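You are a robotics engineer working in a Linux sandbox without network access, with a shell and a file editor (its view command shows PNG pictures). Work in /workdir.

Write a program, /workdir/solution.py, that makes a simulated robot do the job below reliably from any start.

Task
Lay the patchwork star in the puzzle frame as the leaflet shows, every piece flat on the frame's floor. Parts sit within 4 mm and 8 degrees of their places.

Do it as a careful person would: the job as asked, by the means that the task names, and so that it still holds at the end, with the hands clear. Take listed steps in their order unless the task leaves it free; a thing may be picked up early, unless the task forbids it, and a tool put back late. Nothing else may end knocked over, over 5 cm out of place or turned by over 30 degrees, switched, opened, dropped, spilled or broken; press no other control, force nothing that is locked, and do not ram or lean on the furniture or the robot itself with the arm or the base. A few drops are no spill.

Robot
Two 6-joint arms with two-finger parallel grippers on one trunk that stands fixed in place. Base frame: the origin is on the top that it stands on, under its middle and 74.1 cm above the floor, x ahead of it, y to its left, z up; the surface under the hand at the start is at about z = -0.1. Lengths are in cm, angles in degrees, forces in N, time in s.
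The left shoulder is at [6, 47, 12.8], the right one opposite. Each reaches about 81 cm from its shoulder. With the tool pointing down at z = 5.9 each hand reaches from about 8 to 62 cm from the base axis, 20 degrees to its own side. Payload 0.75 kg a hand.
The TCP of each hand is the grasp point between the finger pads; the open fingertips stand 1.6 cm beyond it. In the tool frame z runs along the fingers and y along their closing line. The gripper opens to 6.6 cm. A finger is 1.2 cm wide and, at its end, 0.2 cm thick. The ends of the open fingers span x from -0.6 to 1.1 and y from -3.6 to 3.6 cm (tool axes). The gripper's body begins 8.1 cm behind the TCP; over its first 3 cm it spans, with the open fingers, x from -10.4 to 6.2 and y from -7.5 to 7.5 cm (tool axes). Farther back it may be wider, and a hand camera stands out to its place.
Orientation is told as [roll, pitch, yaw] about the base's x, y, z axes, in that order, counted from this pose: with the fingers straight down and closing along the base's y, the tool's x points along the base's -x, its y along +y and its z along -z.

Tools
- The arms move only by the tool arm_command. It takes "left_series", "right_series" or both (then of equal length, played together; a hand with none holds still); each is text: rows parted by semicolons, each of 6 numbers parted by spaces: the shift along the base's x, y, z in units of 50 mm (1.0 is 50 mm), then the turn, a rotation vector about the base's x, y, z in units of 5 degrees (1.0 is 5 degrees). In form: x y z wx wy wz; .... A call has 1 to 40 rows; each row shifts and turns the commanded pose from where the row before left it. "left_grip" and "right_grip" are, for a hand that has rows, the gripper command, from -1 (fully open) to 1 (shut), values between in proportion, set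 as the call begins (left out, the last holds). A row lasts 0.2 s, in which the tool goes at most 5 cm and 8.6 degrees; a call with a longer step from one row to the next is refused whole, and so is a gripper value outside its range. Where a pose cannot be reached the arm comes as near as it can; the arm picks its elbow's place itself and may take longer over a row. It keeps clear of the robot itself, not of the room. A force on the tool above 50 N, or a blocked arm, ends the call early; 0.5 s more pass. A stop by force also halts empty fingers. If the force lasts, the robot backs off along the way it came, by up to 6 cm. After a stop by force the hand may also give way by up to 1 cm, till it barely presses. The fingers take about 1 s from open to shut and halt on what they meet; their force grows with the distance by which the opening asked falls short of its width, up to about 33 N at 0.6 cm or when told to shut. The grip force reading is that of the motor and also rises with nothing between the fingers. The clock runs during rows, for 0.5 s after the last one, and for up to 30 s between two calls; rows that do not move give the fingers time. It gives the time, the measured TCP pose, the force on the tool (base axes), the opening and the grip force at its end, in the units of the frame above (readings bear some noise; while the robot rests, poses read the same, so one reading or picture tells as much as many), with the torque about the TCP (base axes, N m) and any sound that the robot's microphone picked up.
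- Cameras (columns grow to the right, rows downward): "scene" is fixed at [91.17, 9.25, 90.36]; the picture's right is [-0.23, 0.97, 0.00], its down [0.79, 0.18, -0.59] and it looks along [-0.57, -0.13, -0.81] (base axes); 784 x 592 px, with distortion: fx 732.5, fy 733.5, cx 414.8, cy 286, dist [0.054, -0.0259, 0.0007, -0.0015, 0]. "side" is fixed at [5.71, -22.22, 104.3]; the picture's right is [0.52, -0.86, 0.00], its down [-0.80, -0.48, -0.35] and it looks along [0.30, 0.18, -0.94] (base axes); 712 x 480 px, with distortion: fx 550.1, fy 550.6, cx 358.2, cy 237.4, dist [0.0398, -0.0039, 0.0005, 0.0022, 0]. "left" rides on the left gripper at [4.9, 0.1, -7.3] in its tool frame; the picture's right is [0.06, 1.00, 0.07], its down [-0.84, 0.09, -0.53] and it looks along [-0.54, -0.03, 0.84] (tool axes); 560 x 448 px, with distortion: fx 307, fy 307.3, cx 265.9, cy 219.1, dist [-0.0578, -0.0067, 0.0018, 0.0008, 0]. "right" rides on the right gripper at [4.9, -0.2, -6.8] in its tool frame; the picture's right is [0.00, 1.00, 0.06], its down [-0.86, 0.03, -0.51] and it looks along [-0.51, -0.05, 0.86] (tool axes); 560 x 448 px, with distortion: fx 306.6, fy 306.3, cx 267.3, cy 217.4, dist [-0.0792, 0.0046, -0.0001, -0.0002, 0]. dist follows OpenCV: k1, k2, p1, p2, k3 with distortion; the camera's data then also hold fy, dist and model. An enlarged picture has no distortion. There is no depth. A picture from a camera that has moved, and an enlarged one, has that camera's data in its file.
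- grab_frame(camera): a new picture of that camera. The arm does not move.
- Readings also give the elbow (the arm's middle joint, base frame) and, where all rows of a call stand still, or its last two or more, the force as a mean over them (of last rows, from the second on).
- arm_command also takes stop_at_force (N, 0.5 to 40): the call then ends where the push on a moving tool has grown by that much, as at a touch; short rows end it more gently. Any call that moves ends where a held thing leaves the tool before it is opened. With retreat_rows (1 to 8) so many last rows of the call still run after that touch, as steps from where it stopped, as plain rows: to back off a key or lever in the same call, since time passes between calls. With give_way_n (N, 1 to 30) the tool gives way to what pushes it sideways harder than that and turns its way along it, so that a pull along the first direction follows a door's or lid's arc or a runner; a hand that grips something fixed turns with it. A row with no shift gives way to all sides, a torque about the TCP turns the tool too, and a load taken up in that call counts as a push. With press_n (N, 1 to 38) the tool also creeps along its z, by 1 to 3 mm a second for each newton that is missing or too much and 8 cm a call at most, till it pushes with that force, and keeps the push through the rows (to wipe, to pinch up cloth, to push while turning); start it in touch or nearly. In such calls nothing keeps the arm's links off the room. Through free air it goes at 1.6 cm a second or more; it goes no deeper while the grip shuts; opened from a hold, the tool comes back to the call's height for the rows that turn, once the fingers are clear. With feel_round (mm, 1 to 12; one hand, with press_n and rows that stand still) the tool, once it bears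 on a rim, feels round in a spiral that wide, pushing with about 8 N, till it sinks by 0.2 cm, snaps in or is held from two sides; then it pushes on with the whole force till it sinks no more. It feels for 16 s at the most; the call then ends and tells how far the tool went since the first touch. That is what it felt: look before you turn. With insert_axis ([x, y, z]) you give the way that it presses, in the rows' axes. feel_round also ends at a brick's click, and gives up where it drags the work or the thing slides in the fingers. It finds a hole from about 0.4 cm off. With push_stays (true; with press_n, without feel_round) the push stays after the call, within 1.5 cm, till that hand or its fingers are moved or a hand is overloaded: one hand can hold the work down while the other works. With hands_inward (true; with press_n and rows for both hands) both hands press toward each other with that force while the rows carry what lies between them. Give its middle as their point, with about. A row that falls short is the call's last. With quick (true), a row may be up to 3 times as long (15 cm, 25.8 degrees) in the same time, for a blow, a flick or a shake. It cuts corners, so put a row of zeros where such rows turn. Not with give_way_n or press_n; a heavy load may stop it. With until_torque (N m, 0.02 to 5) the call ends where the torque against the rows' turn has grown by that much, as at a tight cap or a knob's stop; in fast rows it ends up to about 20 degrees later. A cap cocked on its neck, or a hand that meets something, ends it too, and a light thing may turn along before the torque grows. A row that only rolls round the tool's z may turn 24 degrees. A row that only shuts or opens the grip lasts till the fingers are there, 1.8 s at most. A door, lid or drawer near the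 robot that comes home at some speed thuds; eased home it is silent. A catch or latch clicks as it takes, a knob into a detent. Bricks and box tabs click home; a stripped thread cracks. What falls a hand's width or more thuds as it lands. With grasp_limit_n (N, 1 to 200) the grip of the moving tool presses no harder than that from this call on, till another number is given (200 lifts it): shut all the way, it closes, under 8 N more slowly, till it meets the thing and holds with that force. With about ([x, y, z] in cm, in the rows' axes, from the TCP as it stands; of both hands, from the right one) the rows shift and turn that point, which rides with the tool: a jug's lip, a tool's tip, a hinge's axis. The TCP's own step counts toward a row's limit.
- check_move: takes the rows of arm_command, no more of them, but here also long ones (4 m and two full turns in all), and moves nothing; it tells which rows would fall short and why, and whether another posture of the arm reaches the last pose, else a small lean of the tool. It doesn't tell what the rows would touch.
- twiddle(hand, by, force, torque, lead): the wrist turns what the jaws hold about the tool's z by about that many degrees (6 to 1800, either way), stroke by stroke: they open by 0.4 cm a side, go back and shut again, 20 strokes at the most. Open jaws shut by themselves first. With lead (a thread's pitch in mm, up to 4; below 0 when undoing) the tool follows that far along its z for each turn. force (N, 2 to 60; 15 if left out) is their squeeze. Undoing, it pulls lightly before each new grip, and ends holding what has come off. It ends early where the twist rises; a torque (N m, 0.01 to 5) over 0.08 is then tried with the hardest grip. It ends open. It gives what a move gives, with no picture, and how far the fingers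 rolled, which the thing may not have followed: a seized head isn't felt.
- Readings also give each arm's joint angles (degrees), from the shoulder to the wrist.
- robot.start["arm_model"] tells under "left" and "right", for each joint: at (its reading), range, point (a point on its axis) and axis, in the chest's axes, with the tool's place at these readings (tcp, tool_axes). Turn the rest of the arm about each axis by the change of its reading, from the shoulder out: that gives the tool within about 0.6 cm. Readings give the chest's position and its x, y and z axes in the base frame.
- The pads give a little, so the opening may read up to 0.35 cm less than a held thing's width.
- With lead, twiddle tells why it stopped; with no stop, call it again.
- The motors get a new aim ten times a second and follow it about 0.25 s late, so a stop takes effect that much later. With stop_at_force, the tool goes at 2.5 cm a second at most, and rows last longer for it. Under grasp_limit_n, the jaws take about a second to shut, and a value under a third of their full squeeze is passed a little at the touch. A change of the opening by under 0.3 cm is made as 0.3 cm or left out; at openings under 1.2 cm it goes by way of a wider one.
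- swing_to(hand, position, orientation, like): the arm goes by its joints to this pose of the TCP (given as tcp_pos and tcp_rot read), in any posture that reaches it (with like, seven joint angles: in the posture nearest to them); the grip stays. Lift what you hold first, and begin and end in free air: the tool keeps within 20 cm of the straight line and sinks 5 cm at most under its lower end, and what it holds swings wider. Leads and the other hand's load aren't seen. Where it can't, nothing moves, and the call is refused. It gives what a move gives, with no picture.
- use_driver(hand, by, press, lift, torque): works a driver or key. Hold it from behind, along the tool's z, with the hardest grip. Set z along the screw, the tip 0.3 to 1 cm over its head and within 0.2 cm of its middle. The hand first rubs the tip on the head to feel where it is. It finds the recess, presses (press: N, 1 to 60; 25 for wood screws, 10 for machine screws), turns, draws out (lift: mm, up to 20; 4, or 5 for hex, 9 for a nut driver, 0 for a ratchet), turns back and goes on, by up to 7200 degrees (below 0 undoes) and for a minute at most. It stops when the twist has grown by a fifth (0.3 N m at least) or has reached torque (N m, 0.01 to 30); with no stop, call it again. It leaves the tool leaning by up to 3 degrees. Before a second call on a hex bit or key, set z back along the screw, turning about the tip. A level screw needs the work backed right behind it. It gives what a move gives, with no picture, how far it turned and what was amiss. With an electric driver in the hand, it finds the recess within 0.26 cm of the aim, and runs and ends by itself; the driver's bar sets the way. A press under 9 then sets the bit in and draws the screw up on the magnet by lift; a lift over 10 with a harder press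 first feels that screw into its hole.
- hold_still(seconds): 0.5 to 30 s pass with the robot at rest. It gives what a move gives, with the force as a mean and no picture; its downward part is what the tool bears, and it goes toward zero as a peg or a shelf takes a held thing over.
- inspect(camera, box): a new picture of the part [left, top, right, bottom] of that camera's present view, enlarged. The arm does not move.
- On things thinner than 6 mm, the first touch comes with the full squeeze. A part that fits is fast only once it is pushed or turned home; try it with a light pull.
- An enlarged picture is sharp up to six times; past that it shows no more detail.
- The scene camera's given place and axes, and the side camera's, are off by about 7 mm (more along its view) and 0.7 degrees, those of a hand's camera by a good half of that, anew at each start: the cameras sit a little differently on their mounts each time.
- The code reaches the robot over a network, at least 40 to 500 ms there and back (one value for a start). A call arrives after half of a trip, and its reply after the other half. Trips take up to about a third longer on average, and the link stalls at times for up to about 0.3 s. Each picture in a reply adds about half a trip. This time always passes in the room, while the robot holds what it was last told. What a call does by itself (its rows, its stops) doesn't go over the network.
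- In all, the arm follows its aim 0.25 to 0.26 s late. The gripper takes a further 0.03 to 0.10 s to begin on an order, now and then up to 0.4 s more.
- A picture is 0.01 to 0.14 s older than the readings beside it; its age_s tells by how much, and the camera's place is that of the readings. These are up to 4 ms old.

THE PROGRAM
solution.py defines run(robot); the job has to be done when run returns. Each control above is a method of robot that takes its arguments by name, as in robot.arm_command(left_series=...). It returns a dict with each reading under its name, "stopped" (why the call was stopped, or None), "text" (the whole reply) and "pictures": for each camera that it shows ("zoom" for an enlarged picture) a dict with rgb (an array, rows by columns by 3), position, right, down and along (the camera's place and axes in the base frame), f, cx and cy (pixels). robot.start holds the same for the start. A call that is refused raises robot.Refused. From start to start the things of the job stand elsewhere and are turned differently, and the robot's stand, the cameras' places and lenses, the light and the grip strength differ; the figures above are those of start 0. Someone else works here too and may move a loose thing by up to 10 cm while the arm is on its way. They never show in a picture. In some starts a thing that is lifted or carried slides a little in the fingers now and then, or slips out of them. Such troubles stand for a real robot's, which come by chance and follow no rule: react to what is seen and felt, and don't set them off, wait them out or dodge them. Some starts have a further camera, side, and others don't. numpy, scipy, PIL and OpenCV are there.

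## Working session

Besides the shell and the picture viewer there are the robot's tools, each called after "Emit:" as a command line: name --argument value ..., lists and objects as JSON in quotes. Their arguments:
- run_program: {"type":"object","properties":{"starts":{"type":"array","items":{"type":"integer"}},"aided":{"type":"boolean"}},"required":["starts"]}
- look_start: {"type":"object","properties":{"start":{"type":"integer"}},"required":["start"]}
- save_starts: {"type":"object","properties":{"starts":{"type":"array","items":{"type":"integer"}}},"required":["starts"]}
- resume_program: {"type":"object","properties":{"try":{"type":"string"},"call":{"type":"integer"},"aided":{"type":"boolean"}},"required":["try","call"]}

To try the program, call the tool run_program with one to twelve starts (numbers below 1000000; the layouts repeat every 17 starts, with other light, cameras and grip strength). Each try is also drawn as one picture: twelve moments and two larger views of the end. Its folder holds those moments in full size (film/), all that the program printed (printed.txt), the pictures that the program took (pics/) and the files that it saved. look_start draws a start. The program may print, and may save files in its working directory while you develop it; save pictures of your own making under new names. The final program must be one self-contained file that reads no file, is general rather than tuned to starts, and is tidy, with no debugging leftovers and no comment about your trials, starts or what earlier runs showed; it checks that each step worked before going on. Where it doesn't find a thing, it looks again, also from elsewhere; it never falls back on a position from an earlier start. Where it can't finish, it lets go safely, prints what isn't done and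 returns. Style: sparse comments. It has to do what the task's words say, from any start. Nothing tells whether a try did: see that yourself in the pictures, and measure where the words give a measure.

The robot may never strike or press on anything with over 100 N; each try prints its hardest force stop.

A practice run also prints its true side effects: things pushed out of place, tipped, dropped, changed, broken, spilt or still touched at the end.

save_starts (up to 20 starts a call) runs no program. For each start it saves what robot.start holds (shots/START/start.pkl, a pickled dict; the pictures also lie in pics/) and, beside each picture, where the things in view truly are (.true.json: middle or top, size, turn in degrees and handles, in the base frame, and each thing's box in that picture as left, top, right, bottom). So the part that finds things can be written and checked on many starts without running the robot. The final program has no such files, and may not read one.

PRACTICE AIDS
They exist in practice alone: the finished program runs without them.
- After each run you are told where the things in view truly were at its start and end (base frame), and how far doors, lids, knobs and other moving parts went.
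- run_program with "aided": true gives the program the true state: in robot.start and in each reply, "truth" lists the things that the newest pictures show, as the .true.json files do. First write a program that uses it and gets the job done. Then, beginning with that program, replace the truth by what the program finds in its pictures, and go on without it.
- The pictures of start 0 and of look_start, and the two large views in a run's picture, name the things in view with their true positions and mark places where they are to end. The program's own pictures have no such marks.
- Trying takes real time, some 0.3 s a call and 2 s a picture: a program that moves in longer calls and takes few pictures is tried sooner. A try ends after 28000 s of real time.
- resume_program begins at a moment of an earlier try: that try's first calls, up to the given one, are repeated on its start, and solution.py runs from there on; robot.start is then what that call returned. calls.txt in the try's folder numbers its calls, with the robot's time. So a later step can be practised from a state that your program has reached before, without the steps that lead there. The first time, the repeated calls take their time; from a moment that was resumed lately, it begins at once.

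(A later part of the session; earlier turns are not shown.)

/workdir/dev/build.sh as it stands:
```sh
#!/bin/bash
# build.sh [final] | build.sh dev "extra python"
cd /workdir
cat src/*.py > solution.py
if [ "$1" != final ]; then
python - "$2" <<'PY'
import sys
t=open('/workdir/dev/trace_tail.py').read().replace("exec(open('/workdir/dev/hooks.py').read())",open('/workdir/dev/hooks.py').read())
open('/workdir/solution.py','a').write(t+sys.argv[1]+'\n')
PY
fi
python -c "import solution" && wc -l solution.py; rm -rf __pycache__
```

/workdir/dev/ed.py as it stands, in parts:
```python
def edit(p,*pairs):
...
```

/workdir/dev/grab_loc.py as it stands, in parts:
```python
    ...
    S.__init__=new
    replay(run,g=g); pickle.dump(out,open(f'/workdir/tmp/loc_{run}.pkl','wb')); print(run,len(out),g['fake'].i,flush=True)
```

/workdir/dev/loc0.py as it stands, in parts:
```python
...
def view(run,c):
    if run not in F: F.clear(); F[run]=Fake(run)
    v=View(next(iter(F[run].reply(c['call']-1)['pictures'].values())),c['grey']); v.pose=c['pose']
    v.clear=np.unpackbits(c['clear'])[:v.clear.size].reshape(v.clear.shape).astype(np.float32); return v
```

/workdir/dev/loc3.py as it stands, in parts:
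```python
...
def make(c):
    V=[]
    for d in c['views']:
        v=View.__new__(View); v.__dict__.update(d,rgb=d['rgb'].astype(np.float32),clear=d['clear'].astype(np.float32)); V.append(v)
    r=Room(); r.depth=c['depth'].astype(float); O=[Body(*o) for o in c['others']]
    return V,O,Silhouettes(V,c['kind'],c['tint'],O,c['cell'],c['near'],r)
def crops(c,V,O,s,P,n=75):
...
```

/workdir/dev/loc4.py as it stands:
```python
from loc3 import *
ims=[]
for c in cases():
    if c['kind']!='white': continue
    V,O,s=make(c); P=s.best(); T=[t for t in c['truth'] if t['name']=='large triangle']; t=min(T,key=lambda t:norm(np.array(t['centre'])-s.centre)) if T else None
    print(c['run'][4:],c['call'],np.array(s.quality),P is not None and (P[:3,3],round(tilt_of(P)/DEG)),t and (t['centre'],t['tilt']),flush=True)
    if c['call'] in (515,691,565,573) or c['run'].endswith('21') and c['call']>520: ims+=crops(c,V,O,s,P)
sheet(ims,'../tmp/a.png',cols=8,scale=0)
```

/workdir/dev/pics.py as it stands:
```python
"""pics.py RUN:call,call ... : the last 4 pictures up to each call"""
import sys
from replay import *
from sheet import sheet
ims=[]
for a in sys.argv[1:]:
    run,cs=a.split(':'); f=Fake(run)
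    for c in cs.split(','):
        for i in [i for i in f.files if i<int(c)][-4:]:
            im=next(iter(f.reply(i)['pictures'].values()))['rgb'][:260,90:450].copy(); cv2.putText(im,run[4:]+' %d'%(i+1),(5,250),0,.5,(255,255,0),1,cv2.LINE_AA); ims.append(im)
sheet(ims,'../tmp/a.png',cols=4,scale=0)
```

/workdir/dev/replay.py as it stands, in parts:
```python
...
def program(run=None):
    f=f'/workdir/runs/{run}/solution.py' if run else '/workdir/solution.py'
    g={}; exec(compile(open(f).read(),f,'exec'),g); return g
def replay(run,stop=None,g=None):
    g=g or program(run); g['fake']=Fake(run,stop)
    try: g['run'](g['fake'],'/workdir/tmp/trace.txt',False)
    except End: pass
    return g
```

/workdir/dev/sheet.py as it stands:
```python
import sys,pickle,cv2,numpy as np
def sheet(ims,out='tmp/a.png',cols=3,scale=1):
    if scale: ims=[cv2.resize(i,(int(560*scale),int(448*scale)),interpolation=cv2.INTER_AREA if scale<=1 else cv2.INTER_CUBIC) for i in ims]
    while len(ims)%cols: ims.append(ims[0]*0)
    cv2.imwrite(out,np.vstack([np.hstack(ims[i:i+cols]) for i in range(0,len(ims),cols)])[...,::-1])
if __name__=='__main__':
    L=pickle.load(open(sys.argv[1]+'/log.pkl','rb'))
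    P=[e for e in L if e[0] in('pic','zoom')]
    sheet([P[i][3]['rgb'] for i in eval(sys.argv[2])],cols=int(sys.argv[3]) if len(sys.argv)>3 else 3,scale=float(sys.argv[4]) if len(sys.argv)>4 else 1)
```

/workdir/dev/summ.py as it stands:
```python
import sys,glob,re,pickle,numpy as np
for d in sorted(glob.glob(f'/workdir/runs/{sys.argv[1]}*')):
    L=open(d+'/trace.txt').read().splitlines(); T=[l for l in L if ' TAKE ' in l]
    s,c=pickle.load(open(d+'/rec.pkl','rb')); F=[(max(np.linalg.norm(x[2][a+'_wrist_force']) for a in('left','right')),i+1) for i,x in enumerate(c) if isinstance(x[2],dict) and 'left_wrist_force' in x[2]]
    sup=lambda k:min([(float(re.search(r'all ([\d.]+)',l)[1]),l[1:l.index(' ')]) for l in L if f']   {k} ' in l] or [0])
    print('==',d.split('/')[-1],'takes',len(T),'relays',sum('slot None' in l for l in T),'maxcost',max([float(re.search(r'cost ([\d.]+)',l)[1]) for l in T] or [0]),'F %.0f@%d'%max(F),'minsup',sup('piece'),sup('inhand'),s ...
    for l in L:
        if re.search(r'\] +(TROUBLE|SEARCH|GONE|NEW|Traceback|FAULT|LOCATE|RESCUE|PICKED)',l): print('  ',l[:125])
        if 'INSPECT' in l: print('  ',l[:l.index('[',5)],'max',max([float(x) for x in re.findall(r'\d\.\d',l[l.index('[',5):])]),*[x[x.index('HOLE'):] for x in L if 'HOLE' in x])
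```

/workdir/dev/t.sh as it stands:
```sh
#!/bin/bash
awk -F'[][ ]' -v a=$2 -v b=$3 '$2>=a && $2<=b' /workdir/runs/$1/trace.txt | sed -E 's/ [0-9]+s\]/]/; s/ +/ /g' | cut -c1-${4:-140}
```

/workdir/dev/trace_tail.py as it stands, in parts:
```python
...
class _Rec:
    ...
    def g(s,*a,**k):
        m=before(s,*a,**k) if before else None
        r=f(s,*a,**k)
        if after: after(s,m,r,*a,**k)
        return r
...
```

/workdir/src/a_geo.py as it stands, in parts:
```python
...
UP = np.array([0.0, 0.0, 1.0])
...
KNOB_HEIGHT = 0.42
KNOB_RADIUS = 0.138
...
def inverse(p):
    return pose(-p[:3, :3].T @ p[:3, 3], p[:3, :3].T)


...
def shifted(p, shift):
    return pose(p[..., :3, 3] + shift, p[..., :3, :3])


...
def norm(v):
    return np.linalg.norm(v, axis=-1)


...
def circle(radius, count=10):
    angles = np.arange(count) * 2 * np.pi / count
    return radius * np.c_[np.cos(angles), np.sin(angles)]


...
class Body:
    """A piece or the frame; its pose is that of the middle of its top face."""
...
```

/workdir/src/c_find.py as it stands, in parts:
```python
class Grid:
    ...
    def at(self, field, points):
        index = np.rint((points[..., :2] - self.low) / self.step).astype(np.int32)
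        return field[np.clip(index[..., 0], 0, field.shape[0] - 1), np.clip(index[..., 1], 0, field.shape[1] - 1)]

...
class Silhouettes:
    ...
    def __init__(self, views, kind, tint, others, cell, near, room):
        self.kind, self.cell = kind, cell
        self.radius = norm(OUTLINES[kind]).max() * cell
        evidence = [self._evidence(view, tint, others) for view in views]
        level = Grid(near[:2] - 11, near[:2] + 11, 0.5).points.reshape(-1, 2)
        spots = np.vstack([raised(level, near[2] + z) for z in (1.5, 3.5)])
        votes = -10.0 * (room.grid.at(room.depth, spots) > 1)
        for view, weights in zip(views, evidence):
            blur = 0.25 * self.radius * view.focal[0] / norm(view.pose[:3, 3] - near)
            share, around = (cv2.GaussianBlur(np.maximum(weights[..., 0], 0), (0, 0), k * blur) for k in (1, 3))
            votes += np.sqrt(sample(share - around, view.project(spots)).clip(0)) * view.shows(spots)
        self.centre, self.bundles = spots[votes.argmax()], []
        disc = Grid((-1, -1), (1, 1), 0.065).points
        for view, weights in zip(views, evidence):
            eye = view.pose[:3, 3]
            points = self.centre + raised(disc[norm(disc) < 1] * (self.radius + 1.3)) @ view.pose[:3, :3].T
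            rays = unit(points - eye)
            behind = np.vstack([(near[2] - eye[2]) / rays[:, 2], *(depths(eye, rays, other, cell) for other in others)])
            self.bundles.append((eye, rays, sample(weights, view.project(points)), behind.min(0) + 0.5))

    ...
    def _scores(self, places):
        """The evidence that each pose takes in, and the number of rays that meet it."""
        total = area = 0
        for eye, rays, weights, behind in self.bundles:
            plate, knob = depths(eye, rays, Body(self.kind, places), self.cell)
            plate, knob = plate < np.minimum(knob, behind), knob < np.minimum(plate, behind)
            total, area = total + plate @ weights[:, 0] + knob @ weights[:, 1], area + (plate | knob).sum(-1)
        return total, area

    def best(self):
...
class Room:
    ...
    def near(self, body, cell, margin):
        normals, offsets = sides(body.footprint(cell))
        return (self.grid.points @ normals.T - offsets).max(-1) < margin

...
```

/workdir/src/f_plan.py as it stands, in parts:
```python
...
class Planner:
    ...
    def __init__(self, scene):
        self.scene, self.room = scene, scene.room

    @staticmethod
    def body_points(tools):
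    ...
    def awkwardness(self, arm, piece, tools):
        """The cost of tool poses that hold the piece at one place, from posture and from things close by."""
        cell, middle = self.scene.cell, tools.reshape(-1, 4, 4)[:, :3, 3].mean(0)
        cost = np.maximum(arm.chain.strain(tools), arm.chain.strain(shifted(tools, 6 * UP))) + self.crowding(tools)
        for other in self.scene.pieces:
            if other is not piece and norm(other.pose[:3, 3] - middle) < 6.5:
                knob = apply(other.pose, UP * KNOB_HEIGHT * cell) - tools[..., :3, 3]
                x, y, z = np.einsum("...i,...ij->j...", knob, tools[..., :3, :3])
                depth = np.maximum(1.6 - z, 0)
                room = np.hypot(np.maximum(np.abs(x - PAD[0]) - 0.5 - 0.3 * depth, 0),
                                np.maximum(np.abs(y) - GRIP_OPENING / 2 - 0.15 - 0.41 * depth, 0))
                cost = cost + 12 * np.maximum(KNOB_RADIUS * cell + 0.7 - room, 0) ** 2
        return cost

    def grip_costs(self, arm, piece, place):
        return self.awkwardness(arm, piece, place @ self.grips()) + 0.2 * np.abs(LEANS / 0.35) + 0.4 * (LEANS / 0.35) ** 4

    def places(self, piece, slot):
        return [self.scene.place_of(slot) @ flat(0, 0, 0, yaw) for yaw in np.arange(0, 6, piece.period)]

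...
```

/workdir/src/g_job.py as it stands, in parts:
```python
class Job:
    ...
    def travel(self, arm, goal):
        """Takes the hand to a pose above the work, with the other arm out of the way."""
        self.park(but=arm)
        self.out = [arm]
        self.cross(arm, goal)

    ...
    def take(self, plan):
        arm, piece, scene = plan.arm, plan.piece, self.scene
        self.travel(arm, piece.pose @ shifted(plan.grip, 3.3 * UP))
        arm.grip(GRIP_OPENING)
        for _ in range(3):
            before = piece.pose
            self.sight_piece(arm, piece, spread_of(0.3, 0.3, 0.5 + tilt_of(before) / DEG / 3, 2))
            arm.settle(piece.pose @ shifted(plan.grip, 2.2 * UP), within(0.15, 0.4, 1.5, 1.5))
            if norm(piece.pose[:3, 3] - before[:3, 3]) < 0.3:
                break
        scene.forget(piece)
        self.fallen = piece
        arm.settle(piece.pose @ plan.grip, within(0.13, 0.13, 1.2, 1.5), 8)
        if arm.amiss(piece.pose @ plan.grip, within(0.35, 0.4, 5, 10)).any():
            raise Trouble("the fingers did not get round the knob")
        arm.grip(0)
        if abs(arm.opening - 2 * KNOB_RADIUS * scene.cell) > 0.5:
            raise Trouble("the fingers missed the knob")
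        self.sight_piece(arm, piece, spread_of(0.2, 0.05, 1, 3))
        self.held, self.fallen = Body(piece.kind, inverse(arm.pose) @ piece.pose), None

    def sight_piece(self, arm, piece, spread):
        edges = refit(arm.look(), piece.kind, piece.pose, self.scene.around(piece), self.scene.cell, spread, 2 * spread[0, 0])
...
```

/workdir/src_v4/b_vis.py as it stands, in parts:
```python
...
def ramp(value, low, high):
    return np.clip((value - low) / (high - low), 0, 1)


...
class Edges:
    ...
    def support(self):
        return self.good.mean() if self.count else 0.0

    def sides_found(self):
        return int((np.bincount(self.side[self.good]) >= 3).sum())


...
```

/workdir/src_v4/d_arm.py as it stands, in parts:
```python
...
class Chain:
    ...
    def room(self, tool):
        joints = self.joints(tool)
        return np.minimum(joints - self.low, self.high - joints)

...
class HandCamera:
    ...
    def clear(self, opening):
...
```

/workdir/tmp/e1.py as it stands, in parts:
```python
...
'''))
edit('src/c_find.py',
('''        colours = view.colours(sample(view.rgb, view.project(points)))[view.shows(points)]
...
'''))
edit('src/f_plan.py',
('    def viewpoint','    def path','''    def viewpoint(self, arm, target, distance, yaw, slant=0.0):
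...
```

```bash
cd /workdir && python dev/summ.py 021 | grep -v "LOCATE\|PICKED\|GONE\|NEW\|TROUBLE dropped" | sed 's/ -> .*//; s/(.*) vs truth.*tilt/ tilt/' | cut -c1-130
```

```text
== 021_start18 takes 25 relays 2 maxcost 2.87 F 12@917 minsup (0.75, '396') (0.84, '328') (0.0, '100') first red pieces 17 [1002 2
   [78 199s] FAULT drop green   tilt 0
   [423 810s] FAULT shift 3.4 15.404586223015201 
   [437 845s] TROUBLE the right arm was stopped: stopped in row 1 (right hand): the held thing left the tool; the commanded pose
   [451 884s]   RESCUE right knob cost 0.0 lean 4 skew 0
   [459 906s]   RESCUE right knob cost 0.0 lean 1 skew 0
   [506 1010s] FAULT drop white inframe  tilt 0
   [810 1562s] FAULT drop blue   tilt 0
   [846 1644s] TROUBLE the fingers did not get round the knob
   [885 1730s] TROUBLE the fingers did not get round the knob
   [924 1817s] TROUBLE the fingers did not get round the knob
   [959 1899s] TROUBLE the fingers did not get round the knob
   [996 1984s] TROUBLE the fingers did not get round the knob
== 021_start20 takes 27 relays 0 maxcost 0.8 F 10@206 minsup (0.79, '844') (0.75, '818') (0.0, '181') first blue pieces 17 [1171 2
   [75 211s] FAULT drop green inframe  tilt 0
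   [89 244s]   RESCUE left knob cost 0.0 lean 2 skew 0
   [97 266s]   RESCUE left knob cost 0.0 lean 2 skew 0
   [173 421s] FAULT drop green   tilt 131
   [187 456s]   RESCUE left faces cost 6.4 lean 24 skew 20
   [195 478s]   RESCUE left faces cost 6.2 lean 26 skew 20
   [402 870s] FAULT drop white inframe  tilt 0
   [416 901s]   RESCUE right knob cost 0.3 lean 4 skew 0
   [424 923s]   RESCUE right knob cost 0.3 lean 1 skew 0
   [532 1190s] FAULT drop white inframe  tilt 0
   [546 1220s]   RESCUE right knob cost 0.6 lean 14 skew 0
   [612 1357s] FAULT drop white inframe  tilt 90
   [626 1390s]   RESCUE right faces cost 2.4 lean 1 skew 0
   [634 1412s]   RESCUE right faces cost 2.4 lean 1 skew 0
   [668 1481s] SEARCH white deque([array([49.84,  6.95,  0.88]), array([24.47, -5.43,  1.44])], maxlen=2)
   [762 1649s] FAULT shift 2.4 -15.352625265836593 held
   [766 1659s] TROUBLE the frame is not where it was
   [1168 2413s] INSPECT True  max 1.8 HOLE 1.3 HOLE 1.5 HOLE 1.1 HOLE 1.3
== 021_start21 takes 24 relays 0 maxcost 1.78 F 8@302 minsup (0.83, '469') (0.74, '898') (0.0, '270') first red pieces 17 [1054 21
   [77 214s] FAULT drop green inframe  tilt 0
   [262 572s] FAULT drop white   tilt 0
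   [284 629s]   RESCUE right knob cost 0.0 lean 1 skew 0
   [367 801s] FAULT drop white inframe  tilt 16
   [381 833s]   RESCUE left knob cost 0.2 lean 6 skew 0
   [392 872s]   RESCUE left knob cost 0.2 lean 5 skew 0
   [493 1051s] FAULT shift 7.6 4.754122618628035 
   [515 1100s] FAULT drop white   tilt 0
   [595 1274s] FAULT drop red   tilt 114
   [609 1307s]   RESCUE right faces cost 3.0 lean 4 skew 20
   [617 1328s]   RESCUE right faces cost 2.9 lean 6 skew 20
   [1051 2158s] INSPECT True  max 3.1 HOLE 1.4 HOLE 1.6
== 021_start23 takes 31 relays 2 maxcost 2.86 F 11@686 minsup (0.76, '326') (0.79, '1079') (0.0, '669') first red pieces 17 [1255 
   [106 262s] TROUBLE the piece is not where it was
   [128 316s] FAULT drop green   tilt 0
   [164 401s] TROUBLE the right arm was stopped: stopped in row 7 (right hand): the held thing left the tool; the commanded pose
   [413 843s] FAULT shift 5.1 9.722848663235343 held
   [417 853s] TROUBLE the frame is not where it was
   [460 923s] FAULT drop white inframe  tilt 16
   [474 959s]   RESCUE right knob cost 0.2 lean 5 skew 0
   [482 981s]   RESCUE right knob cost 0.2 lean 3 skew 0
   [524 1068s] FAULT drop white   tilt 0
   [653 1287s] FAULT drop white   tilt 128
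   [667 1324s]   RESCUE right faces cost 2.7 lean 21 skew 20
   [675 1345s]   RESCUE right faces cost 2.7 lean 20 skew 20
   [705 1421s]   RESCUE right faces cost 25.0 lean 68 skew 20
   [726 1472s] TROUBLE the piece is not where it was
   [740 1504s]   RESCUE left knob cost 25.0 lean 177 skew 0
   [751 1546s]   RESCUE left knob cost 0.1 lean 7 skew 0
   [828 1702s] FAULT drop red   tilt 0
   [1252 2549s] INSPECT True  max 3.3 HOLE 0.9 HOLE 1.4 HOLE 1.5
== 021_start24 takes 22 relays 0 maxcost 1.7 F 7@951 minsup (0.85, '298') (0.83, '734') (0.0, '325') first red pieces 17 [999 2405
   [74 222s] FAULT drop green   tilt 0
   [303 739s] FAULT drop white   tilt 9
   [317 778s]   RESCUE right knob cost 0.3 lean 2 skew 0
   [325 802s]   RESCUE right knob cost 0.3 lean 10 skew 0
   [429 1040s] FAULT drop white inframe  tilt 13
   [443 1077s]   RESCUE left knob cost 0.5 lean 3 skew 0
   [454 1122s]   RESCUE left knob cost 0.5 lean 3 skew 0
   [641 1530s] FAULT drop red   tilt 90
   [655 1570s]   RESCUE left faces cost 4.2 lean 1 skew 0
   [663 1594s]   RESCUE left faces cost 4.2 lean 1 skew 0
   [712 1728s] FAULT shift 8.3 -14.71960612794259 held
   [717 1745s] TROUBLE the frame is not where it was
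   [835 2019s] FAULT drop blue   tilt 0
   [996 2392s] INSPECT True  max 2.4 HOLE 0.2 HOLE 1.3
== 021_start25 takes 31 relays 2 maxcost 2.85 F 9@299 minsup (0.88, '1001') (0.75, '362') (0.18, '358') first red pieces 17 [1246 
   [75 191s] FAULT drop green inframe  tilt 131
   [89 225s]   RESCUE left faces cost 3.6 lean 22 skew 20
   [97 248s]   RESCUE left faces cost 3.6 lean 22 skew 20
   [154 370s] FAULT drop green inframe  tilt 0
   [229 512s] TROUBLE the piece is not where it was
   [354 745s] FAULT shift 2.8 1.5150985176832283 held
   [358 755s] TROUBLE the frame is not where it was
   [523 1061s] FAULT drop white inframe  tilt 18
   [537 1092s]   RESCUE left knob cost 0.2 lean 9 skew 0
   [545 1114s]   RESCUE left knob cost 0.2 lean 11 skew 0
   [695 1416s] FAULT drop red inframe  tilt 90
   [709 1451s]   RESCUE left faces cost 6.1 lean 4 skew 0
   [717 1473s]   RESCUE left faces cost 6.1 lean 2 skew 0
   [830 1720s] FAULT drop red inframe  tilt 6
   [844 1752s]   RESCUE left knob cost 0.0 lean 5 skew 0
   [852 1773s]   RESCUE left knob cost 0.1 lean 6 skew 0
   [1243 2507s] INSPECT True  max 2.6 HOLE 1.5
```

```bash
cd /workdir && dev/t.sh 021_start18 810 886 170; echo; dev/t.sh 021_start23 667 760 170 | grep -v "frame [lr]"; echo; dev/t.sh 021_start20 630 680 170 | grep -v "frame [lr]"
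```

```text
[810] FAULT drop blue (44.24 19.22 6.28 y-81 t0.5) vs truth [ 0.6 -1.18 6.04] 2.2 tilt 0
[810] TROUBLE dropped
[810] RECOVER 1 blue
[813] settle True 0 [ 0.9 0.5 2. -0.1 -0.4 0.4] [-0.2, 0.0, -2.3]
[816] frame l True sup 1.00 n122 sides 4 all 0.97 n509 [-0.4 0.2 0.3 -0.1 0. -0.1] cell 4.228 (39.37 4.21 1.39 y16 t0.0)
[818] frame l True sup 0.99 n99 sides 4 all 0.94 n395 [ 0.2 -0.2 0.3 -0.1 0. -0. ] cell 4.228 (39.37 4.21 1.40 y16 t0.0)
[820] frame l True sup 1.00 n93 sides 4 all 0.95 n289 [ 0.2 -0. -0.1 -0.1 -0. 0.1] cell 4.228 (39.37 4.21 1.39 y16 t0.0)
[822] frame l True sup 1.00 n74 sides 3 all 0.98 n254 [ 0.1 0.4 -0.1 -0. -0. 0. ] cell 4.228 (39.36 4.20 1.40 y16 t0.0)
[824] frame l True sup 1.00 n76 sides 3 all 0.98 n256 [ 0.2 0.1 0.2 0.1 -0. -0.1] cell 4.227 (39.36 4.19 1.40 y16 t0.0)
[824] LOCATE blue [41.98 19.04 0.83] (42.82 20.20 0.38 y-83 t1.7) q 0.34 1.02 113 vs truth [-0.82 -0.2 0.14] 0.3 tilt 0
[826] frame l True sup 1.00 n72 sides 2 all 1.00 n137 [ 0.5 -0. 0.1 0. -0. -0.1] cell 4.227 (39.35 4.19 1.40 y16 t0.0)
[828] frame l True sup 1.00 n59 sides 2 all 1.00 n206 [-0.4 -0.1 -0.3 0. 0. 0.2] cell 4.227 (39.35 4.19 1.40 y16 t0.0)
[830] frame l True sup 0.99 n93 sides 4 all 0.95 n328 [-0.1 -0.4 0. -0. 0. 0. ] cell 4.227 (39.34 4.19 1.41 y16 t0.0)
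[832] frame l True sup 0.99 n94 sides 3 all 0.99 n243 [ 0.1 0.6 -0.1 -0. 0. -0.1] cell 4.227 (39.35 4.18 1.41 y16 t0.0)
[832] LOCATE blue [42.32 18.7 0.84] (42.78 20.19 0.41 y-82 t2.6) q 0.42 1.12 113 vs truth [-0.86 -0.21 0.17] 1.2 tilt 0
[834] TAKE blue left (42.87 19.79 -0.42 y-83 t0.2) -> (38.19 -2.02 1.59 y-74 t0.0) slot 14 cost 0.55 yaw 10 lean 10 vs truth [-0.77 -0.61 -0.66] 0.2 tilt 0
[838] piece sup 0.96 n48 sides 3 all 0.96 n48 [ 0.5 -4.6 -4.1 0.1 0.1 0.1]
[840] settle True 2 [ 0.7 -1. 1.9 0. 0.3 0.2] [-1.4, 0.4, -0.3]
[841] piece sup 0.96 n49 sides 3 all 0.96 n49 [-0.1 -0.3 0.5 -0.1 0. -0.1]
[841] settle True 0 [ 0.9 -1.2 2.4 -0. 0.4 0.1] [-1.4, 0.4, -0.3]
[846] settle True 5 [-0.2 -0.2 -8.1 -0.3 -0.1 -0.1] [0.4, -0.8, 2.4]
[846] TROUBLE the fingers did not get round the knob
[846] RECOVER 2 None
[848] settle True 0 [ 2.4 -1.8 6.4 -0.8 -0.8 0.2] [-0.5, -0.4, -2.2]
[852] frame l True sup 1.00 n125 sides 4 all 0.97 n510 [-0.2 0.3 -0. 0.1 -0. -0. ] cell 4.228 (39.35 4.17 1.41 y16 t0.0)
[854] frame l True sup 0.99 n124 sides 4 all 0.98 n383 [-0. -0.5 0. -0. -0. 0. ] cell 4.228 (39.35 4.18 1.41 y16 t0.0)
[856] frame l True sup 1.00 n87 sides 4 all 0.95 n334 [-0.1 -0.2 0. -0. 0. 0. ] cell 4.228 (39.35 4.18 1.41 y16 t0.0)
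[858] frame l True sup 1.00 n66 sides 3 all 0.98 n263 [-0.1 0.6 0.1 -0. -0. 0.1] cell 4.228 (39.34 4.18 1.41 y16 t0.0)
[860] frame l True sup 1.00 n75 sides 2 all 1.00 n215 [ 0.4 0.2 0.5 0. -0. -0.2] cell 4.227 (39.34 4.18 1.41 y16 t0.0)
[860] LOCATE blue [41.91 18.8 0.85] (42.67 20.06 0.49 y-81 t0.5) q 0.35 1.05 114 vs truth [-0.85 -0.31 0.25] -0.4 tilt 0
[862] frame l True sup 0.99 n79 sides 2 all 0.99 n162 [ 0.2 -0.1 -0.1 0. -0. -0. ] cell 4.227 (39.34 4.18 1.42 y16 t0.0)
[864] frame l True sup 1.00 n55 sides 2 all 0.99 n197 [-0.2 -0.2 -0.3 0. 0. 0.2] cell 4.227 (39.33 4.18 1.42 y16 t0.0)
[866] frame l True sup 1.00 n91 sides 3 all 0.96 n321 [-0.1 -0.6 -0.2 0. 0. 0. ] cell 4.227 (39.33 4.18 1.42 y16 t0.0)
[868] frame l True sup 0.99 n95 sides 3 all 0.99 n244 [ 0.1 0.6 -0.1 -0. -0. -0. ] cell 4.227 (39.33 4.18 1.42 y16 t0.0)
[868] LOCATE blue [42.17 19.06 0.85] (42.69 20.18 0.36 y-81 t2.2) q 0.41 1.11 112 vs truth [-0.82 -0.19 0.12] 0.0 tilt 0
[870] TAKE blue left (42.76 19.80 -0.34 y-82 t0.1) -> (38.18 -2.02 1.61 y-74 t0.0) slot 14 cost 0.55 yaw 10 lean 10 vs truth [-0.76 -0.57 -0.58] -0.5 tilt 0
[874] piece sup 0.98 n47 sides 3 all 0.98 n47 [ 0.7 -4.8 -4.1 -0. -0. 0.2]
[876] settle True 2 [ 0.8 -0.8 2. -0.4 -0.2 -0.3] [0.4, 0.7, 0.8]
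[877] piece sup 0.96 n49 sides 3 all 0.96 n49 [ 0.4 -0.4 0.1 -0.2 -0.1 -0.3]
[877] settle True 0 [ 0.9 -1.1 2.2 -0.6 -0.2 -0.5] [0.4, 0.7, 0.8]
[885] settle True 8 [-0.3 -1.2 -7.8 -0.3 -0.6 -0.2] [0.0, 0.4, 0.8]
[885] TROUBLE the fingers did not get round the knob
[885] RECOVER 3 None

[667] LOCATE white [ 27.21 -32.71 2.63] (26.96 -32.87 1.37 y-154 t130.9) q 0.72 0.91 105 vs truth [ 0.99 -1.73 0.71] 0.0 tilt 128
[667] RESCUE right faces cost 2.7 lean 21 skew 20 -> (17.00 1.00 1.04 y-120 t55.0)
[675] LOCATE white [ 26.96 -33.37 0.62] (26.99 -32.88 1.44 y-158 t130.2) q 0.74 1.00 123 vs truth [ 1.02 -1.74 0.78] -3.5 tilt 128
[675] RESCUE right faces cost 2.7 lean 20 skew 20 -> (17.00 1.00 1.04 y-120 t55.0)
[678] settle True 1 [ 1. -0.3 0.1 0.8 -0.5 0.6] [-0.9, -1.5, 0.6]
[681] settle True 3 [-0.3 0.5 0.2 -0.3 -0.2 0. ] [0.4, 0.9, 0.0]
[685] settle True 4 [-0.3 1. 0.4 -0.2 -0.4 0.3] [-0.7, 0.3, 0.2]
[688] PICKED 0.85
[691] inhand all 1.00 [0. 0. 0. 0. 0. 0.] knob [14.9 15.8 29.8] axis [ 0. 57.3]
[694] settle True 1 [ 0.2 -0.2 -2.5 0.1 1.4 -0.1] [1.2, 0.5, 4.9]
[696] settle True 0 [ 2.3 1.9 6. 0.8 -0.4 -0.2] [0.4, -0.1, -1.1]
[697] LAID white moved [122.9 -94.9 2. 60.9 14.7 -85.4] off [1.38 0.02 0.03 0.34] from aim 1.6 clear 1.4 open 10 known 16 vs truth [ 0.03 0.17 -0.01] 1.0 tilt 0 frame vs 
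[705] LOCATE white [17.55 0.01 0.63] (18.68 0.18 -0.39 y49 t174.9) q 0.69 0.97 134 vs truth [ 0. 0.11 -0.46] 166.8 tilt 0
[705] RESCUE right faces cost 25.0 lean 68 skew 20 -> False
[713] LOCATE white [18.18 0.68 0.63] (18.67 0.14 0.40 y-117 t1.8) q 0.67 0.99 131 vs truth [-0.01 0.06 0.33] 0.7 tilt 0
[715] TAKE white right (18.67 0.09 0.23 y-117 t0.1) -> (35.24 -0.04 1.46 y56 t0.0) slot 4 cost 0.36 yaw -140 lean 0 vs truth [-0.01 0.02 0.16] 0.9 tilt 0
[719] piece sup 1.00 n76 sides 3 all 1.00 n76 [-0.3 -0.3 -0.6 0. 0. 0. ]
[722] settle True 3 [-0.1 -1.2 2. 0.8 -0.1 -0.1] [0.6, 1.2, -2.6]
[724] settle True 2 [ 0.5 0.2 -1.2 -1.1 0.3 -0.4] [0.0, -0.3, -0.6]
[726] TROUBLE the piece is not where it was
[726] RECOVER 1 None
[728] settle True 0 [ 0.7 0.7 2.3 0.1 -0.2 0.4] [-0.4, 0.2, -0.5]
[740] LOCATE white [17.65 0.06 0.63] (18.56 0.20 -0.45 y105 t176.5) q 0.69 0.97 134 vs truth [-0.12 0.12 -0.53] -137.3 tilt 0
[740] RESCUE left knob cost 25.0 lean 177 skew 0 -> False
[751] LOCATE white [17.06 -0.3 0.64] (18.36 0.15 0.41 y-117 t6.7) q 0.66 1.03 129 vs truth [-0.32 0.08 0.34] 1.4 tilt 0
[751] RESCUE left knob cost 0.1 lean 7 skew 0 -> (17.00 1.00 0.02 y0 t0.0)
[755] settle True 2 [-0.3 0.7 0.1 0.8 0.4 0.1] [0.7, -1.3, 0.9]
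[757] settle True 2 [-0. -0.5 0.4 -0.8 -0.1 0.1] [-0.1, -0.8, 0.9]

[634] LOCATE white [24.67 -4.25 2.71] (24.13 -3.76 2.94 y27 t90.7) q 0.40 1.11 101 vs truth [1.14 0.18 2.89] 43.8 tilt 90
[634] RESCUE right faces cost 2.4 lean 1 skew 0 -> (50.00 7.00 0.55 y-15 t50.6)
[638] settle True 2 [-1. 0.6 0.2 1. -0.1 -0. ] [-0.4, -1.7, 1.0]
[639] settle True 1 [-0.4 0.7 -1.2 0. 0.2 0.1] [1.3, 0.9, 1.4]
[645] settle True 6 [ 0.4 -0.1 -0.4 0.7 0. -0.1] [0.5, 1.2, -0.9]
[648] PICKED 0.85
[651] inhand all 1.00 [0. 0. 0. 0. 0. 0.] knob [-0. 15.1 16.8] axis [ 0. 57.3]
[656] settle False 3 [ 1. 0.8 -3.1 -0.2 -1.3 -0.9] [1.0, 4.0, 3.6]
[659] settle True 0 [ 1. -0.2 2.8 -0.1 -0.5 0.2] [-0.5, 0.7, -2.3]
[660] LAID white moved [-202.7 -118.4 5.7 -16.2 -55.1 -86.4] off [1.21 0.04 0.02 0.18] from aim 1.6 clear 1.2 open 10 known 16 vs truth [ 0.03 -0.08 0.01] -1.0 tilt 0 fra
[668] LOCATE white [56.34 -2.55 0.71] False q 0.71 0.53 141 False
[668] SEARCH white deque([array([49.84, 6.95, 0.88]), array([24.47, -5.43, 1.44])], maxlen=2)
[670] NEW white (49.21 6.28 0.31 y-15 t0.1)
[674] TAKE white left (49.10 6.47 0.04 y-15 t0.0) -> (32.29 4.58 1.45 y-17 t0.0) slot 7 cost 0.54 yaw 180 lean -10 vs truth [ 0.08 -0.33 -0.09] -0.5 tilt 0
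[678] piece sup 1.00 n52 sides 3 all 1.00 n52 [ 0. -0.4 -0.4 0. 0. -0.1]
[679] settle True 1 [-0.2 -0.9 -3.1 -0.3 -0.3 0.2] [-2.4, 1.5, 1.0]
```

```bash
cd /workdir/dev && rm -f ../tmp/a.png && python pics.py 021_start18:846,868 021_start23:705,740 021_start20:668
```

```text
(no output)
```

View /workdir/tmp/a.png

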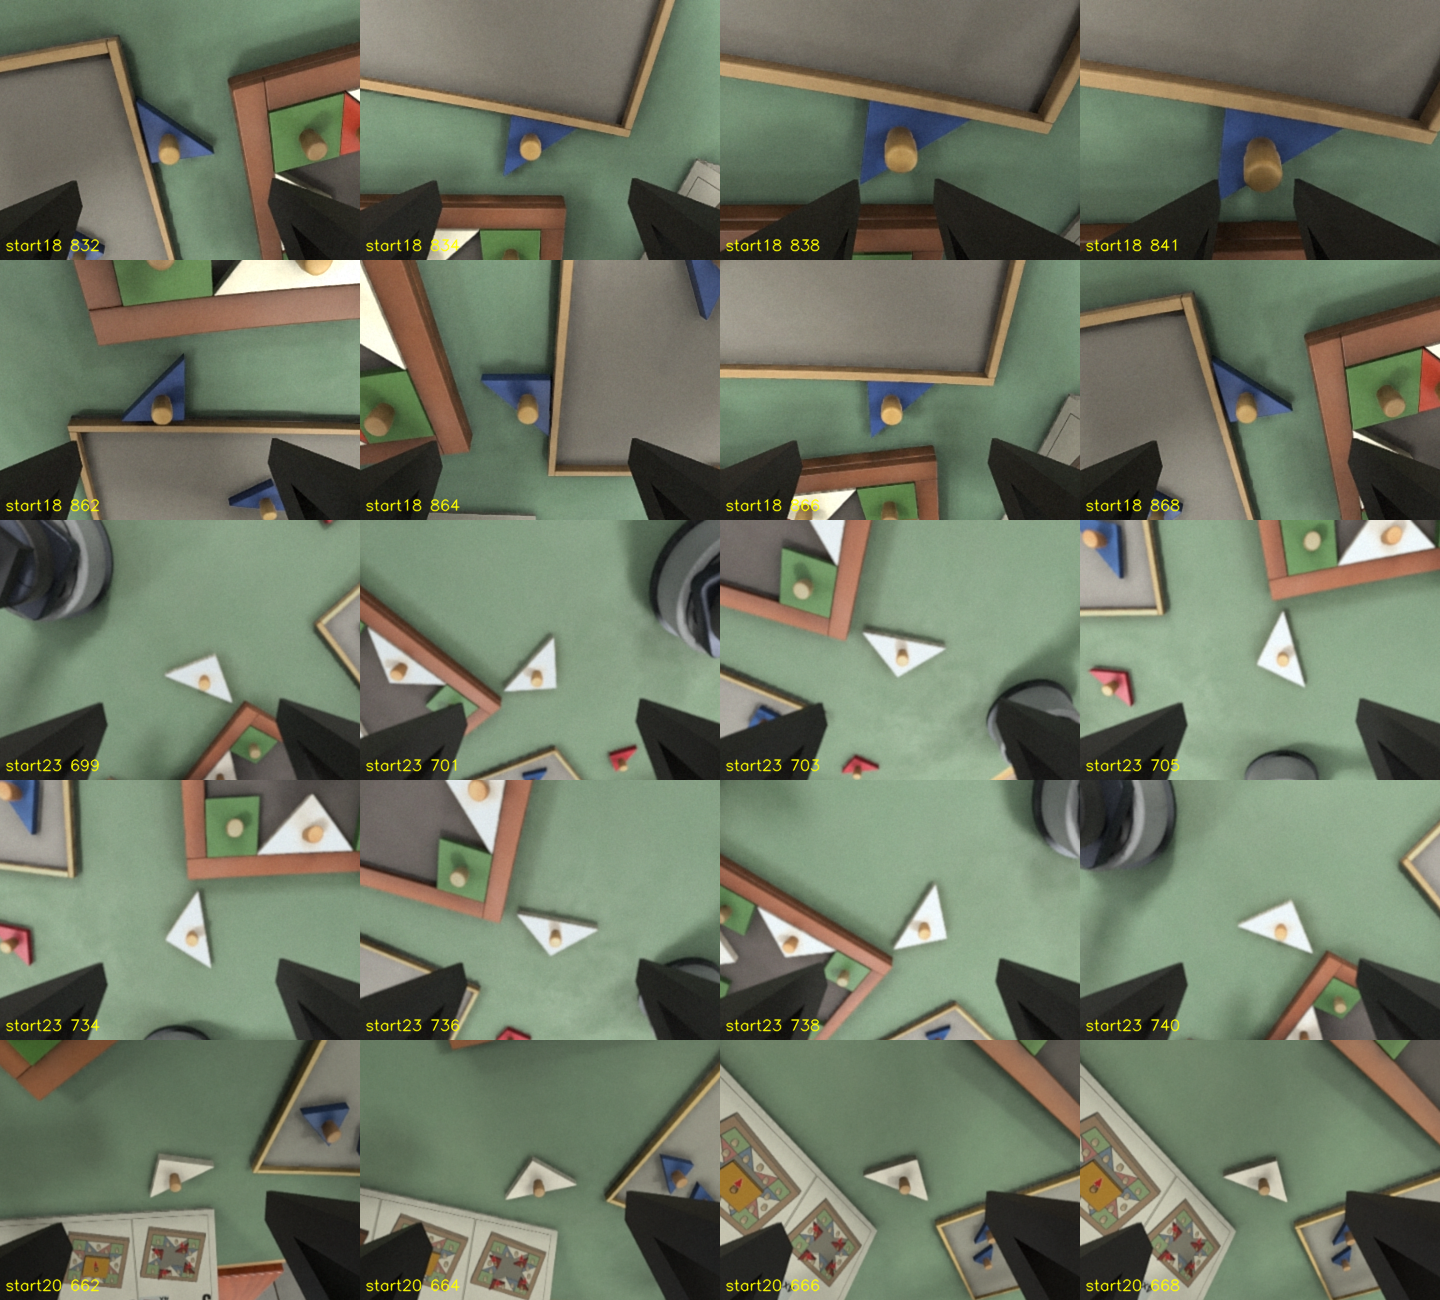

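```bash
cd /workdir/dev && cat > x_.py <<'E'
from replay import *
from sheet import sheet
run='021_start23'; g=program(run); ims=[]; out=[]
S=g['Silhouettes']; init=S.__init__
def new(s,views,kind,tint,others,cell,near,room):
    if g['fake'].i>660: out.append(dict(run=run,call=g['fake'].i,views=[dict(v.__dict__,rgb=v.rgb.astype(np.float16),clear=v.clear.astype(bool)) for v in views],kind=kind,tint=tint,others=[(o.kind,o.pose) for o in others],cell=cell,near=near,depth=room.depth.astype(np.float16),truth=g['_G']['rec'].truth))
    init(s,views,kind,tint,others,cell,near,room)
S.__init__=new
rf=g['refit']
def refit(view,*a):
    e=rf(view,*a)
    if g['fake'].i in (719,726):
        im=cv2.resize((view.rgb*(0.6+0.4*view.clear[...,None])).astype(np.uint8),None,fx=1,fy=1)
        for p,ok in zip(e.pixels,e.good): cv2.circle(im,tuple(p.round().astype(int)),2,(0,0,255) if ok else (255,0,0),-1)
        ims.append(im); print(e.support(),e.count,e.sides_found(),view.grey)
    return e
g['refit']=refit
replay(run,752,g); pickle.dump(out,open(f'/workdir/tmp/loc_{run}.pkl','wb')); sheet(ims,'../tmp/b.png',cols=2,scale=0)
E
rm -f ../tmp/a.png ../tmp/b.png; python x_.py; ./build.sh final; python loc3.py 021_start23:705,751; python -c "
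import cv2,numpy as np
a,b=cv2.imread('../tmp/a.png'),cv2.imread('../tmp/b.png'); b=cv2.resize(b,(a.shape[1],b.shape[0]*a.shape[1]//b.shape[1])); cv2.imwrite('../tmp/a.png',np.vstack([b,a]))"
```

```text
1.0 76 3 [0.   0.02 0.05]
0.5733333333333334 75 3 [0.   0.02 0.05]
1766 solution.py
021_start23 705 white [  0.69   0.97 134.25] (array([18.68,  0.18, -0.39]), np.float64(174.92209437633102))
021_start23 751 white [  0.66   1.03 127.5 ] (array([18.41,  0.12,  0.33]), np.float64(3.372176104174647))
```

View /workdir/tmp/a.png

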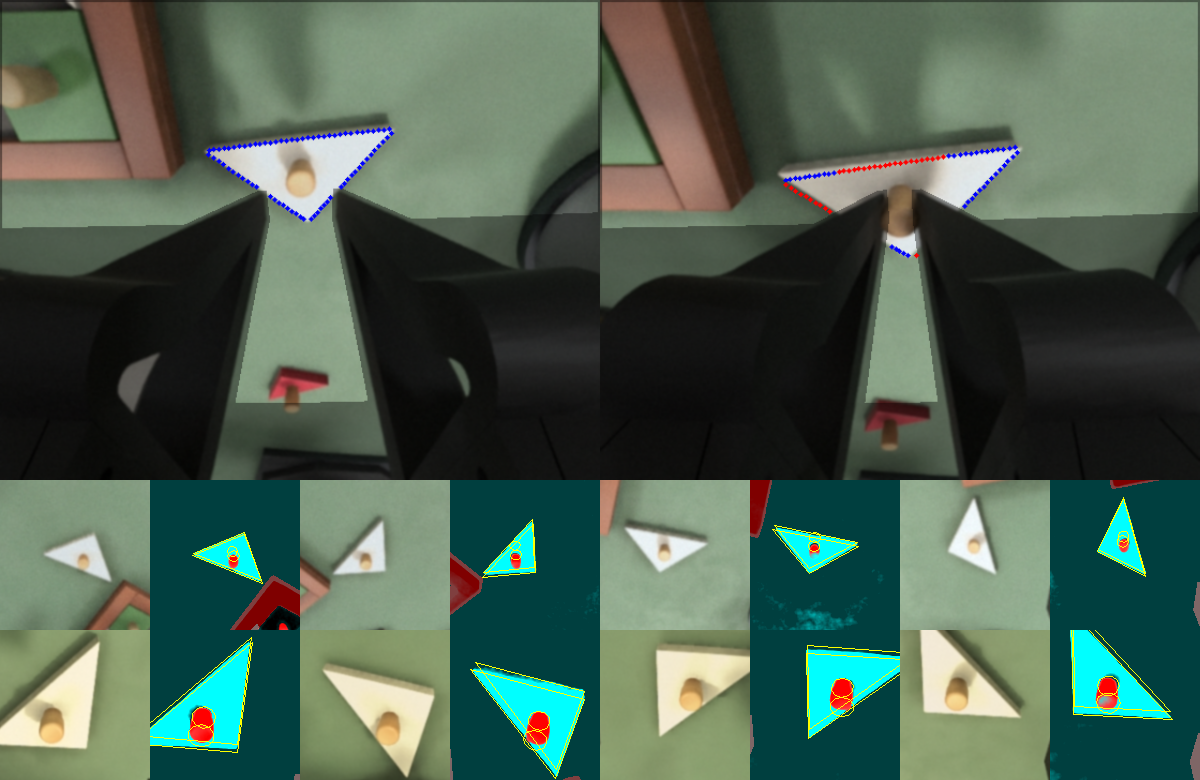

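```bash
cd /workdir/dev && cat > e_.py <<'E'
from ed import edit
edit('src/c_find.py',
('self.kind, self.cell = kind, cell\n','self.kind, self.cell, self.ground = kind, cell, near[2]\n'),
('votes = -10.0 * (room.grid.at(room.depth, spots) > 1)','votes = -10 * (room.grid.at(room.depth, spots) > 1) - 0.06 * norm(spots - near)'),
('''        return total, area
''','''        sunk = self.ground - places[..., 2, 3] - places[..., 2, 2] * KNOB_HEIGHT * self.cell
        return total - 0.3 * area * np.maximum(sunk - 0.6, 0), area
'''))
edit('src/f_plan.py',
('''        self.scene, self.room = scene, scene.room
''','''        self.scene, self.room = scene, scene.room
        self.failed_grips = []
'''),
('''                cost = cost + 12 * np.maximum(KNOB_RADIUS * cell + 0.7 - room, 0) ** 2
''','''                cost = cost + 12 * np.maximum(KNOB_RADIUS * cell + 0.7 - room, 0) ** 2
        for failed in self.failed_grips:
            if norm(failed[:3, 3] - middle) < 2.5:
                cost = cost + 2 * ramp(tools[..., :3, 0] @ failed[:3, 0], -0.3, 1)
'''),
('''from posture and from things close by."""''','''from posture, things close by and past failures."""'''))
edit('src/g_job.py',
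('''        arm, piece, scene = plan.arm, plan.piece, self.scene
        self.travel(arm, piece.pose @ shifted(plan.grip, 3.3 * UP))
''','''        arm, piece, scene = plan.arm, plan.piece, self.scene
        self.planner.failed_grips.append(piece.pose @ plan.grip)
        self.travel(arm, piece.pose @ shifted(plan.grip, 3.3 * UP))
'''),
('''        self.held, self.fallen = Body(piece.kind, inverse(arm.pose) @ piece.pose), None
''','''        self.held, self.fallen = Body(piece.kind, inverse(arm.pose) @ piece.pose), None
        self.planner.failed_grips.pop()
'''))
E
python e_.py && ./build.sh final && sed -i 's/if c\[.call.\] in (515.*: ims/if c["call"]==705: ims/' loc4.py && python loc4.py | sed 's/array//' | cut -c1-110
```

```text
1773 solution.py
start18 426 [  0.75   1.01 135.  ] (([ 29.71, -33.92,   1.15]), 2) ([29.2, -34.3, 1.2], 0)
start18 434 [  0.75   1.02 137.  ] (([ 29.74, -33.94,   1.  ]), 2) ([29.2, -34.3, 1.2], 0)
start18 502 [  0.66   1.05 134.  ] (([43.53,  4.99,  1.84]), 7) ([45.3, 6.1, 2.0], 0)
start18 510 [  0.77   1.04 143.5 ] (([43.53,  4.93,  1.64]), 2) ([45.3, 6.1, 2.0], 0)
start19 441 [  0.67   1.02 153.5 ] (([24.8 , -2.44,  2.3 ]), 2) ([23.0, -2.8, 2.7], 0)
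start19 449 [  0.66   1.01 152.5 ] (([24.72, -2.46,  2.35]), 4) ([23.0, -2.8, 2.7], 0)
start19 538 [  0.7    1.05 144.75] (([ 32.99, -24.42,   1.7 ]), 7) ([31.3, -24.1, 2.1], 9)
start19 546 [  0.71   1.05 146.25] (([ 33.  , -24.4 ,   1.69]), 8) ([31.3, -24.1, 2.1], 9)
start20 402 [  0.66   1.01 141.  ] (([30.64, -5.28,  2.11]), 10) ([30.9, -6.3, 2.7], 13)
start20 410 [  0.66   1.02 145.75] (([30.57, -5.27,  2.08]), 15) ([30.9, -6.3, 2.7], 13)
start20 515 [ 0.41  0.82 80.5 ] (([ 26.76, -13.03,   1.39]), 88) ([26.1, -13.8, 2.2], 90)
start20 603 [  0.79   0.63 130.5 ] False ([26.1, -13.8, 2.2], 90)
start20 691 [ 0.42  0.81 77.25] (([ 26.8 , -13.04,   1.37]), 86) ([26.1, -13.8, 2.2], 90)
start20 778 [  0.77   0.63 132.25] False ([26.1, -13.8, 2.2], 90)
start20 866 [ 0.42  0.8  78.  ] (([ 26.74, -13.1 ,   1.31]), 87) ([26.1, -13.8, 2.2], 90)
start21 478 [  0.8    0.99 146.25] (([ 38.38, -14.4 ,   1.63]), 177) ([37.3, -13.4, 1.0], 180)
start21 491 [  0.8   1.  146.5] (([ 38.36, -14.38,   1.6 ]), 180) ([37.3, -13.4, 1.0], 180)
start21 504 [  0.8    0.99 146.5 ] (([ 38.4 , -14.37,   1.63]), 179) ([37.3, -13.4, 1.0], 180)
start21 517 [  0.81   0.99 146.  ] (([ 38.36, -14.36,   1.61]), 179) ([37.3, -13.4, 1.0], 180)
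start21 530 [  0.81   0.99 145.75] (([ 38.39, -14.36,   1.6 ]), 180) ([37.3, -13.4, 1.0], 180)
start24 306 [  0.74   0.96 132.75] (([ 24.24, -18.77,   1.1 ]), 6) ([22.5, -18.8, 1.6], 8)
start24 314 [  0.72   0.95 135.5 ] (([ 24.23, -18.82,   1.13]), 9) ([22.5, -18.8, 1.6], 8)
start24 407 [ 0.62  1.06 90.  ] (([30.38,  0.95,  2.94]), 92) ([30.6, 0.9, 1.5], 90)
start24 418 [  0.52   1.12 106.5 ] (([30.4 ,  0.98,  2.87]), 92) ([30.6, 0.9, 1.5], 90)
start24 449 [  0.62   1.04 127.  ] (([46.13, 12.95,  0.37]), 3) ([47.0, 13.6, 0.7], 0)
start24 457 [  0.62   1.05 121.75] (([46.14, 12.85,  0.32]), 2) ([47.0, 13.6, 0.7], 0)
start25 565 [ 0.6   1.09 84.25] (([32.55, -6.63,  1.47]), 89) ([31.6, -7.0, -0.1], 90)
start25 573 [ 0.45  0.83 89.  ] (([32.53, -6.54,  1.58]), 91) ([31.6, -7.0, -0.1], 90)
start25 807 [  0.18   0.71 132.75] False ([38.2, 17.4, 2.9], 0)
start25 893 [  0.18   0.72 152.75] False ([38.2, 17.4, 2.9], 0)
start25 979 [  0.19   0.72 154.  ] False ([38.2, 17.4, 2.9], 0)
start25 1065 [  0.2    0.72 144.75] False ([38.2, 17.4, 2.9], 0)
start25 1151 [  0.18   0.72 151.  ] False ([38.2, 17.4, 2.9], 0)
start23 667 [  0.71   0.94 118.25] (([ 26.98, -32.84,   1.49]), 131) ([25.5, -32.5, 1.8], 128)
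start23 675 [  0.74   1.   123.  ] (([ 26.97, -32.88,   1.42]), 130) ([25.5, -32.5, 1.8], 128)
start23 705 [  0.68   0.97 136.75] (([18.66,  0.12,  0.47]), 11) ([19.1, -1.3, 0.6], 0)
start23 713 [  0.66   0.99 132.25] (([18.67,  0.14,  0.44]), 2) ([19.1, -1.3, 0.6], 0)
start23 740 [  0.7    0.96 132.5 ] (([18.61,  0.12,  0.44]), 7) ([19.1, -1.3, 0.6], 0)
start23 751 [  0.67   1.02 126.  ] (([18.44,  0.12,  0.29]), 5) ([19.1, -1.3, 0.6], 0)
```

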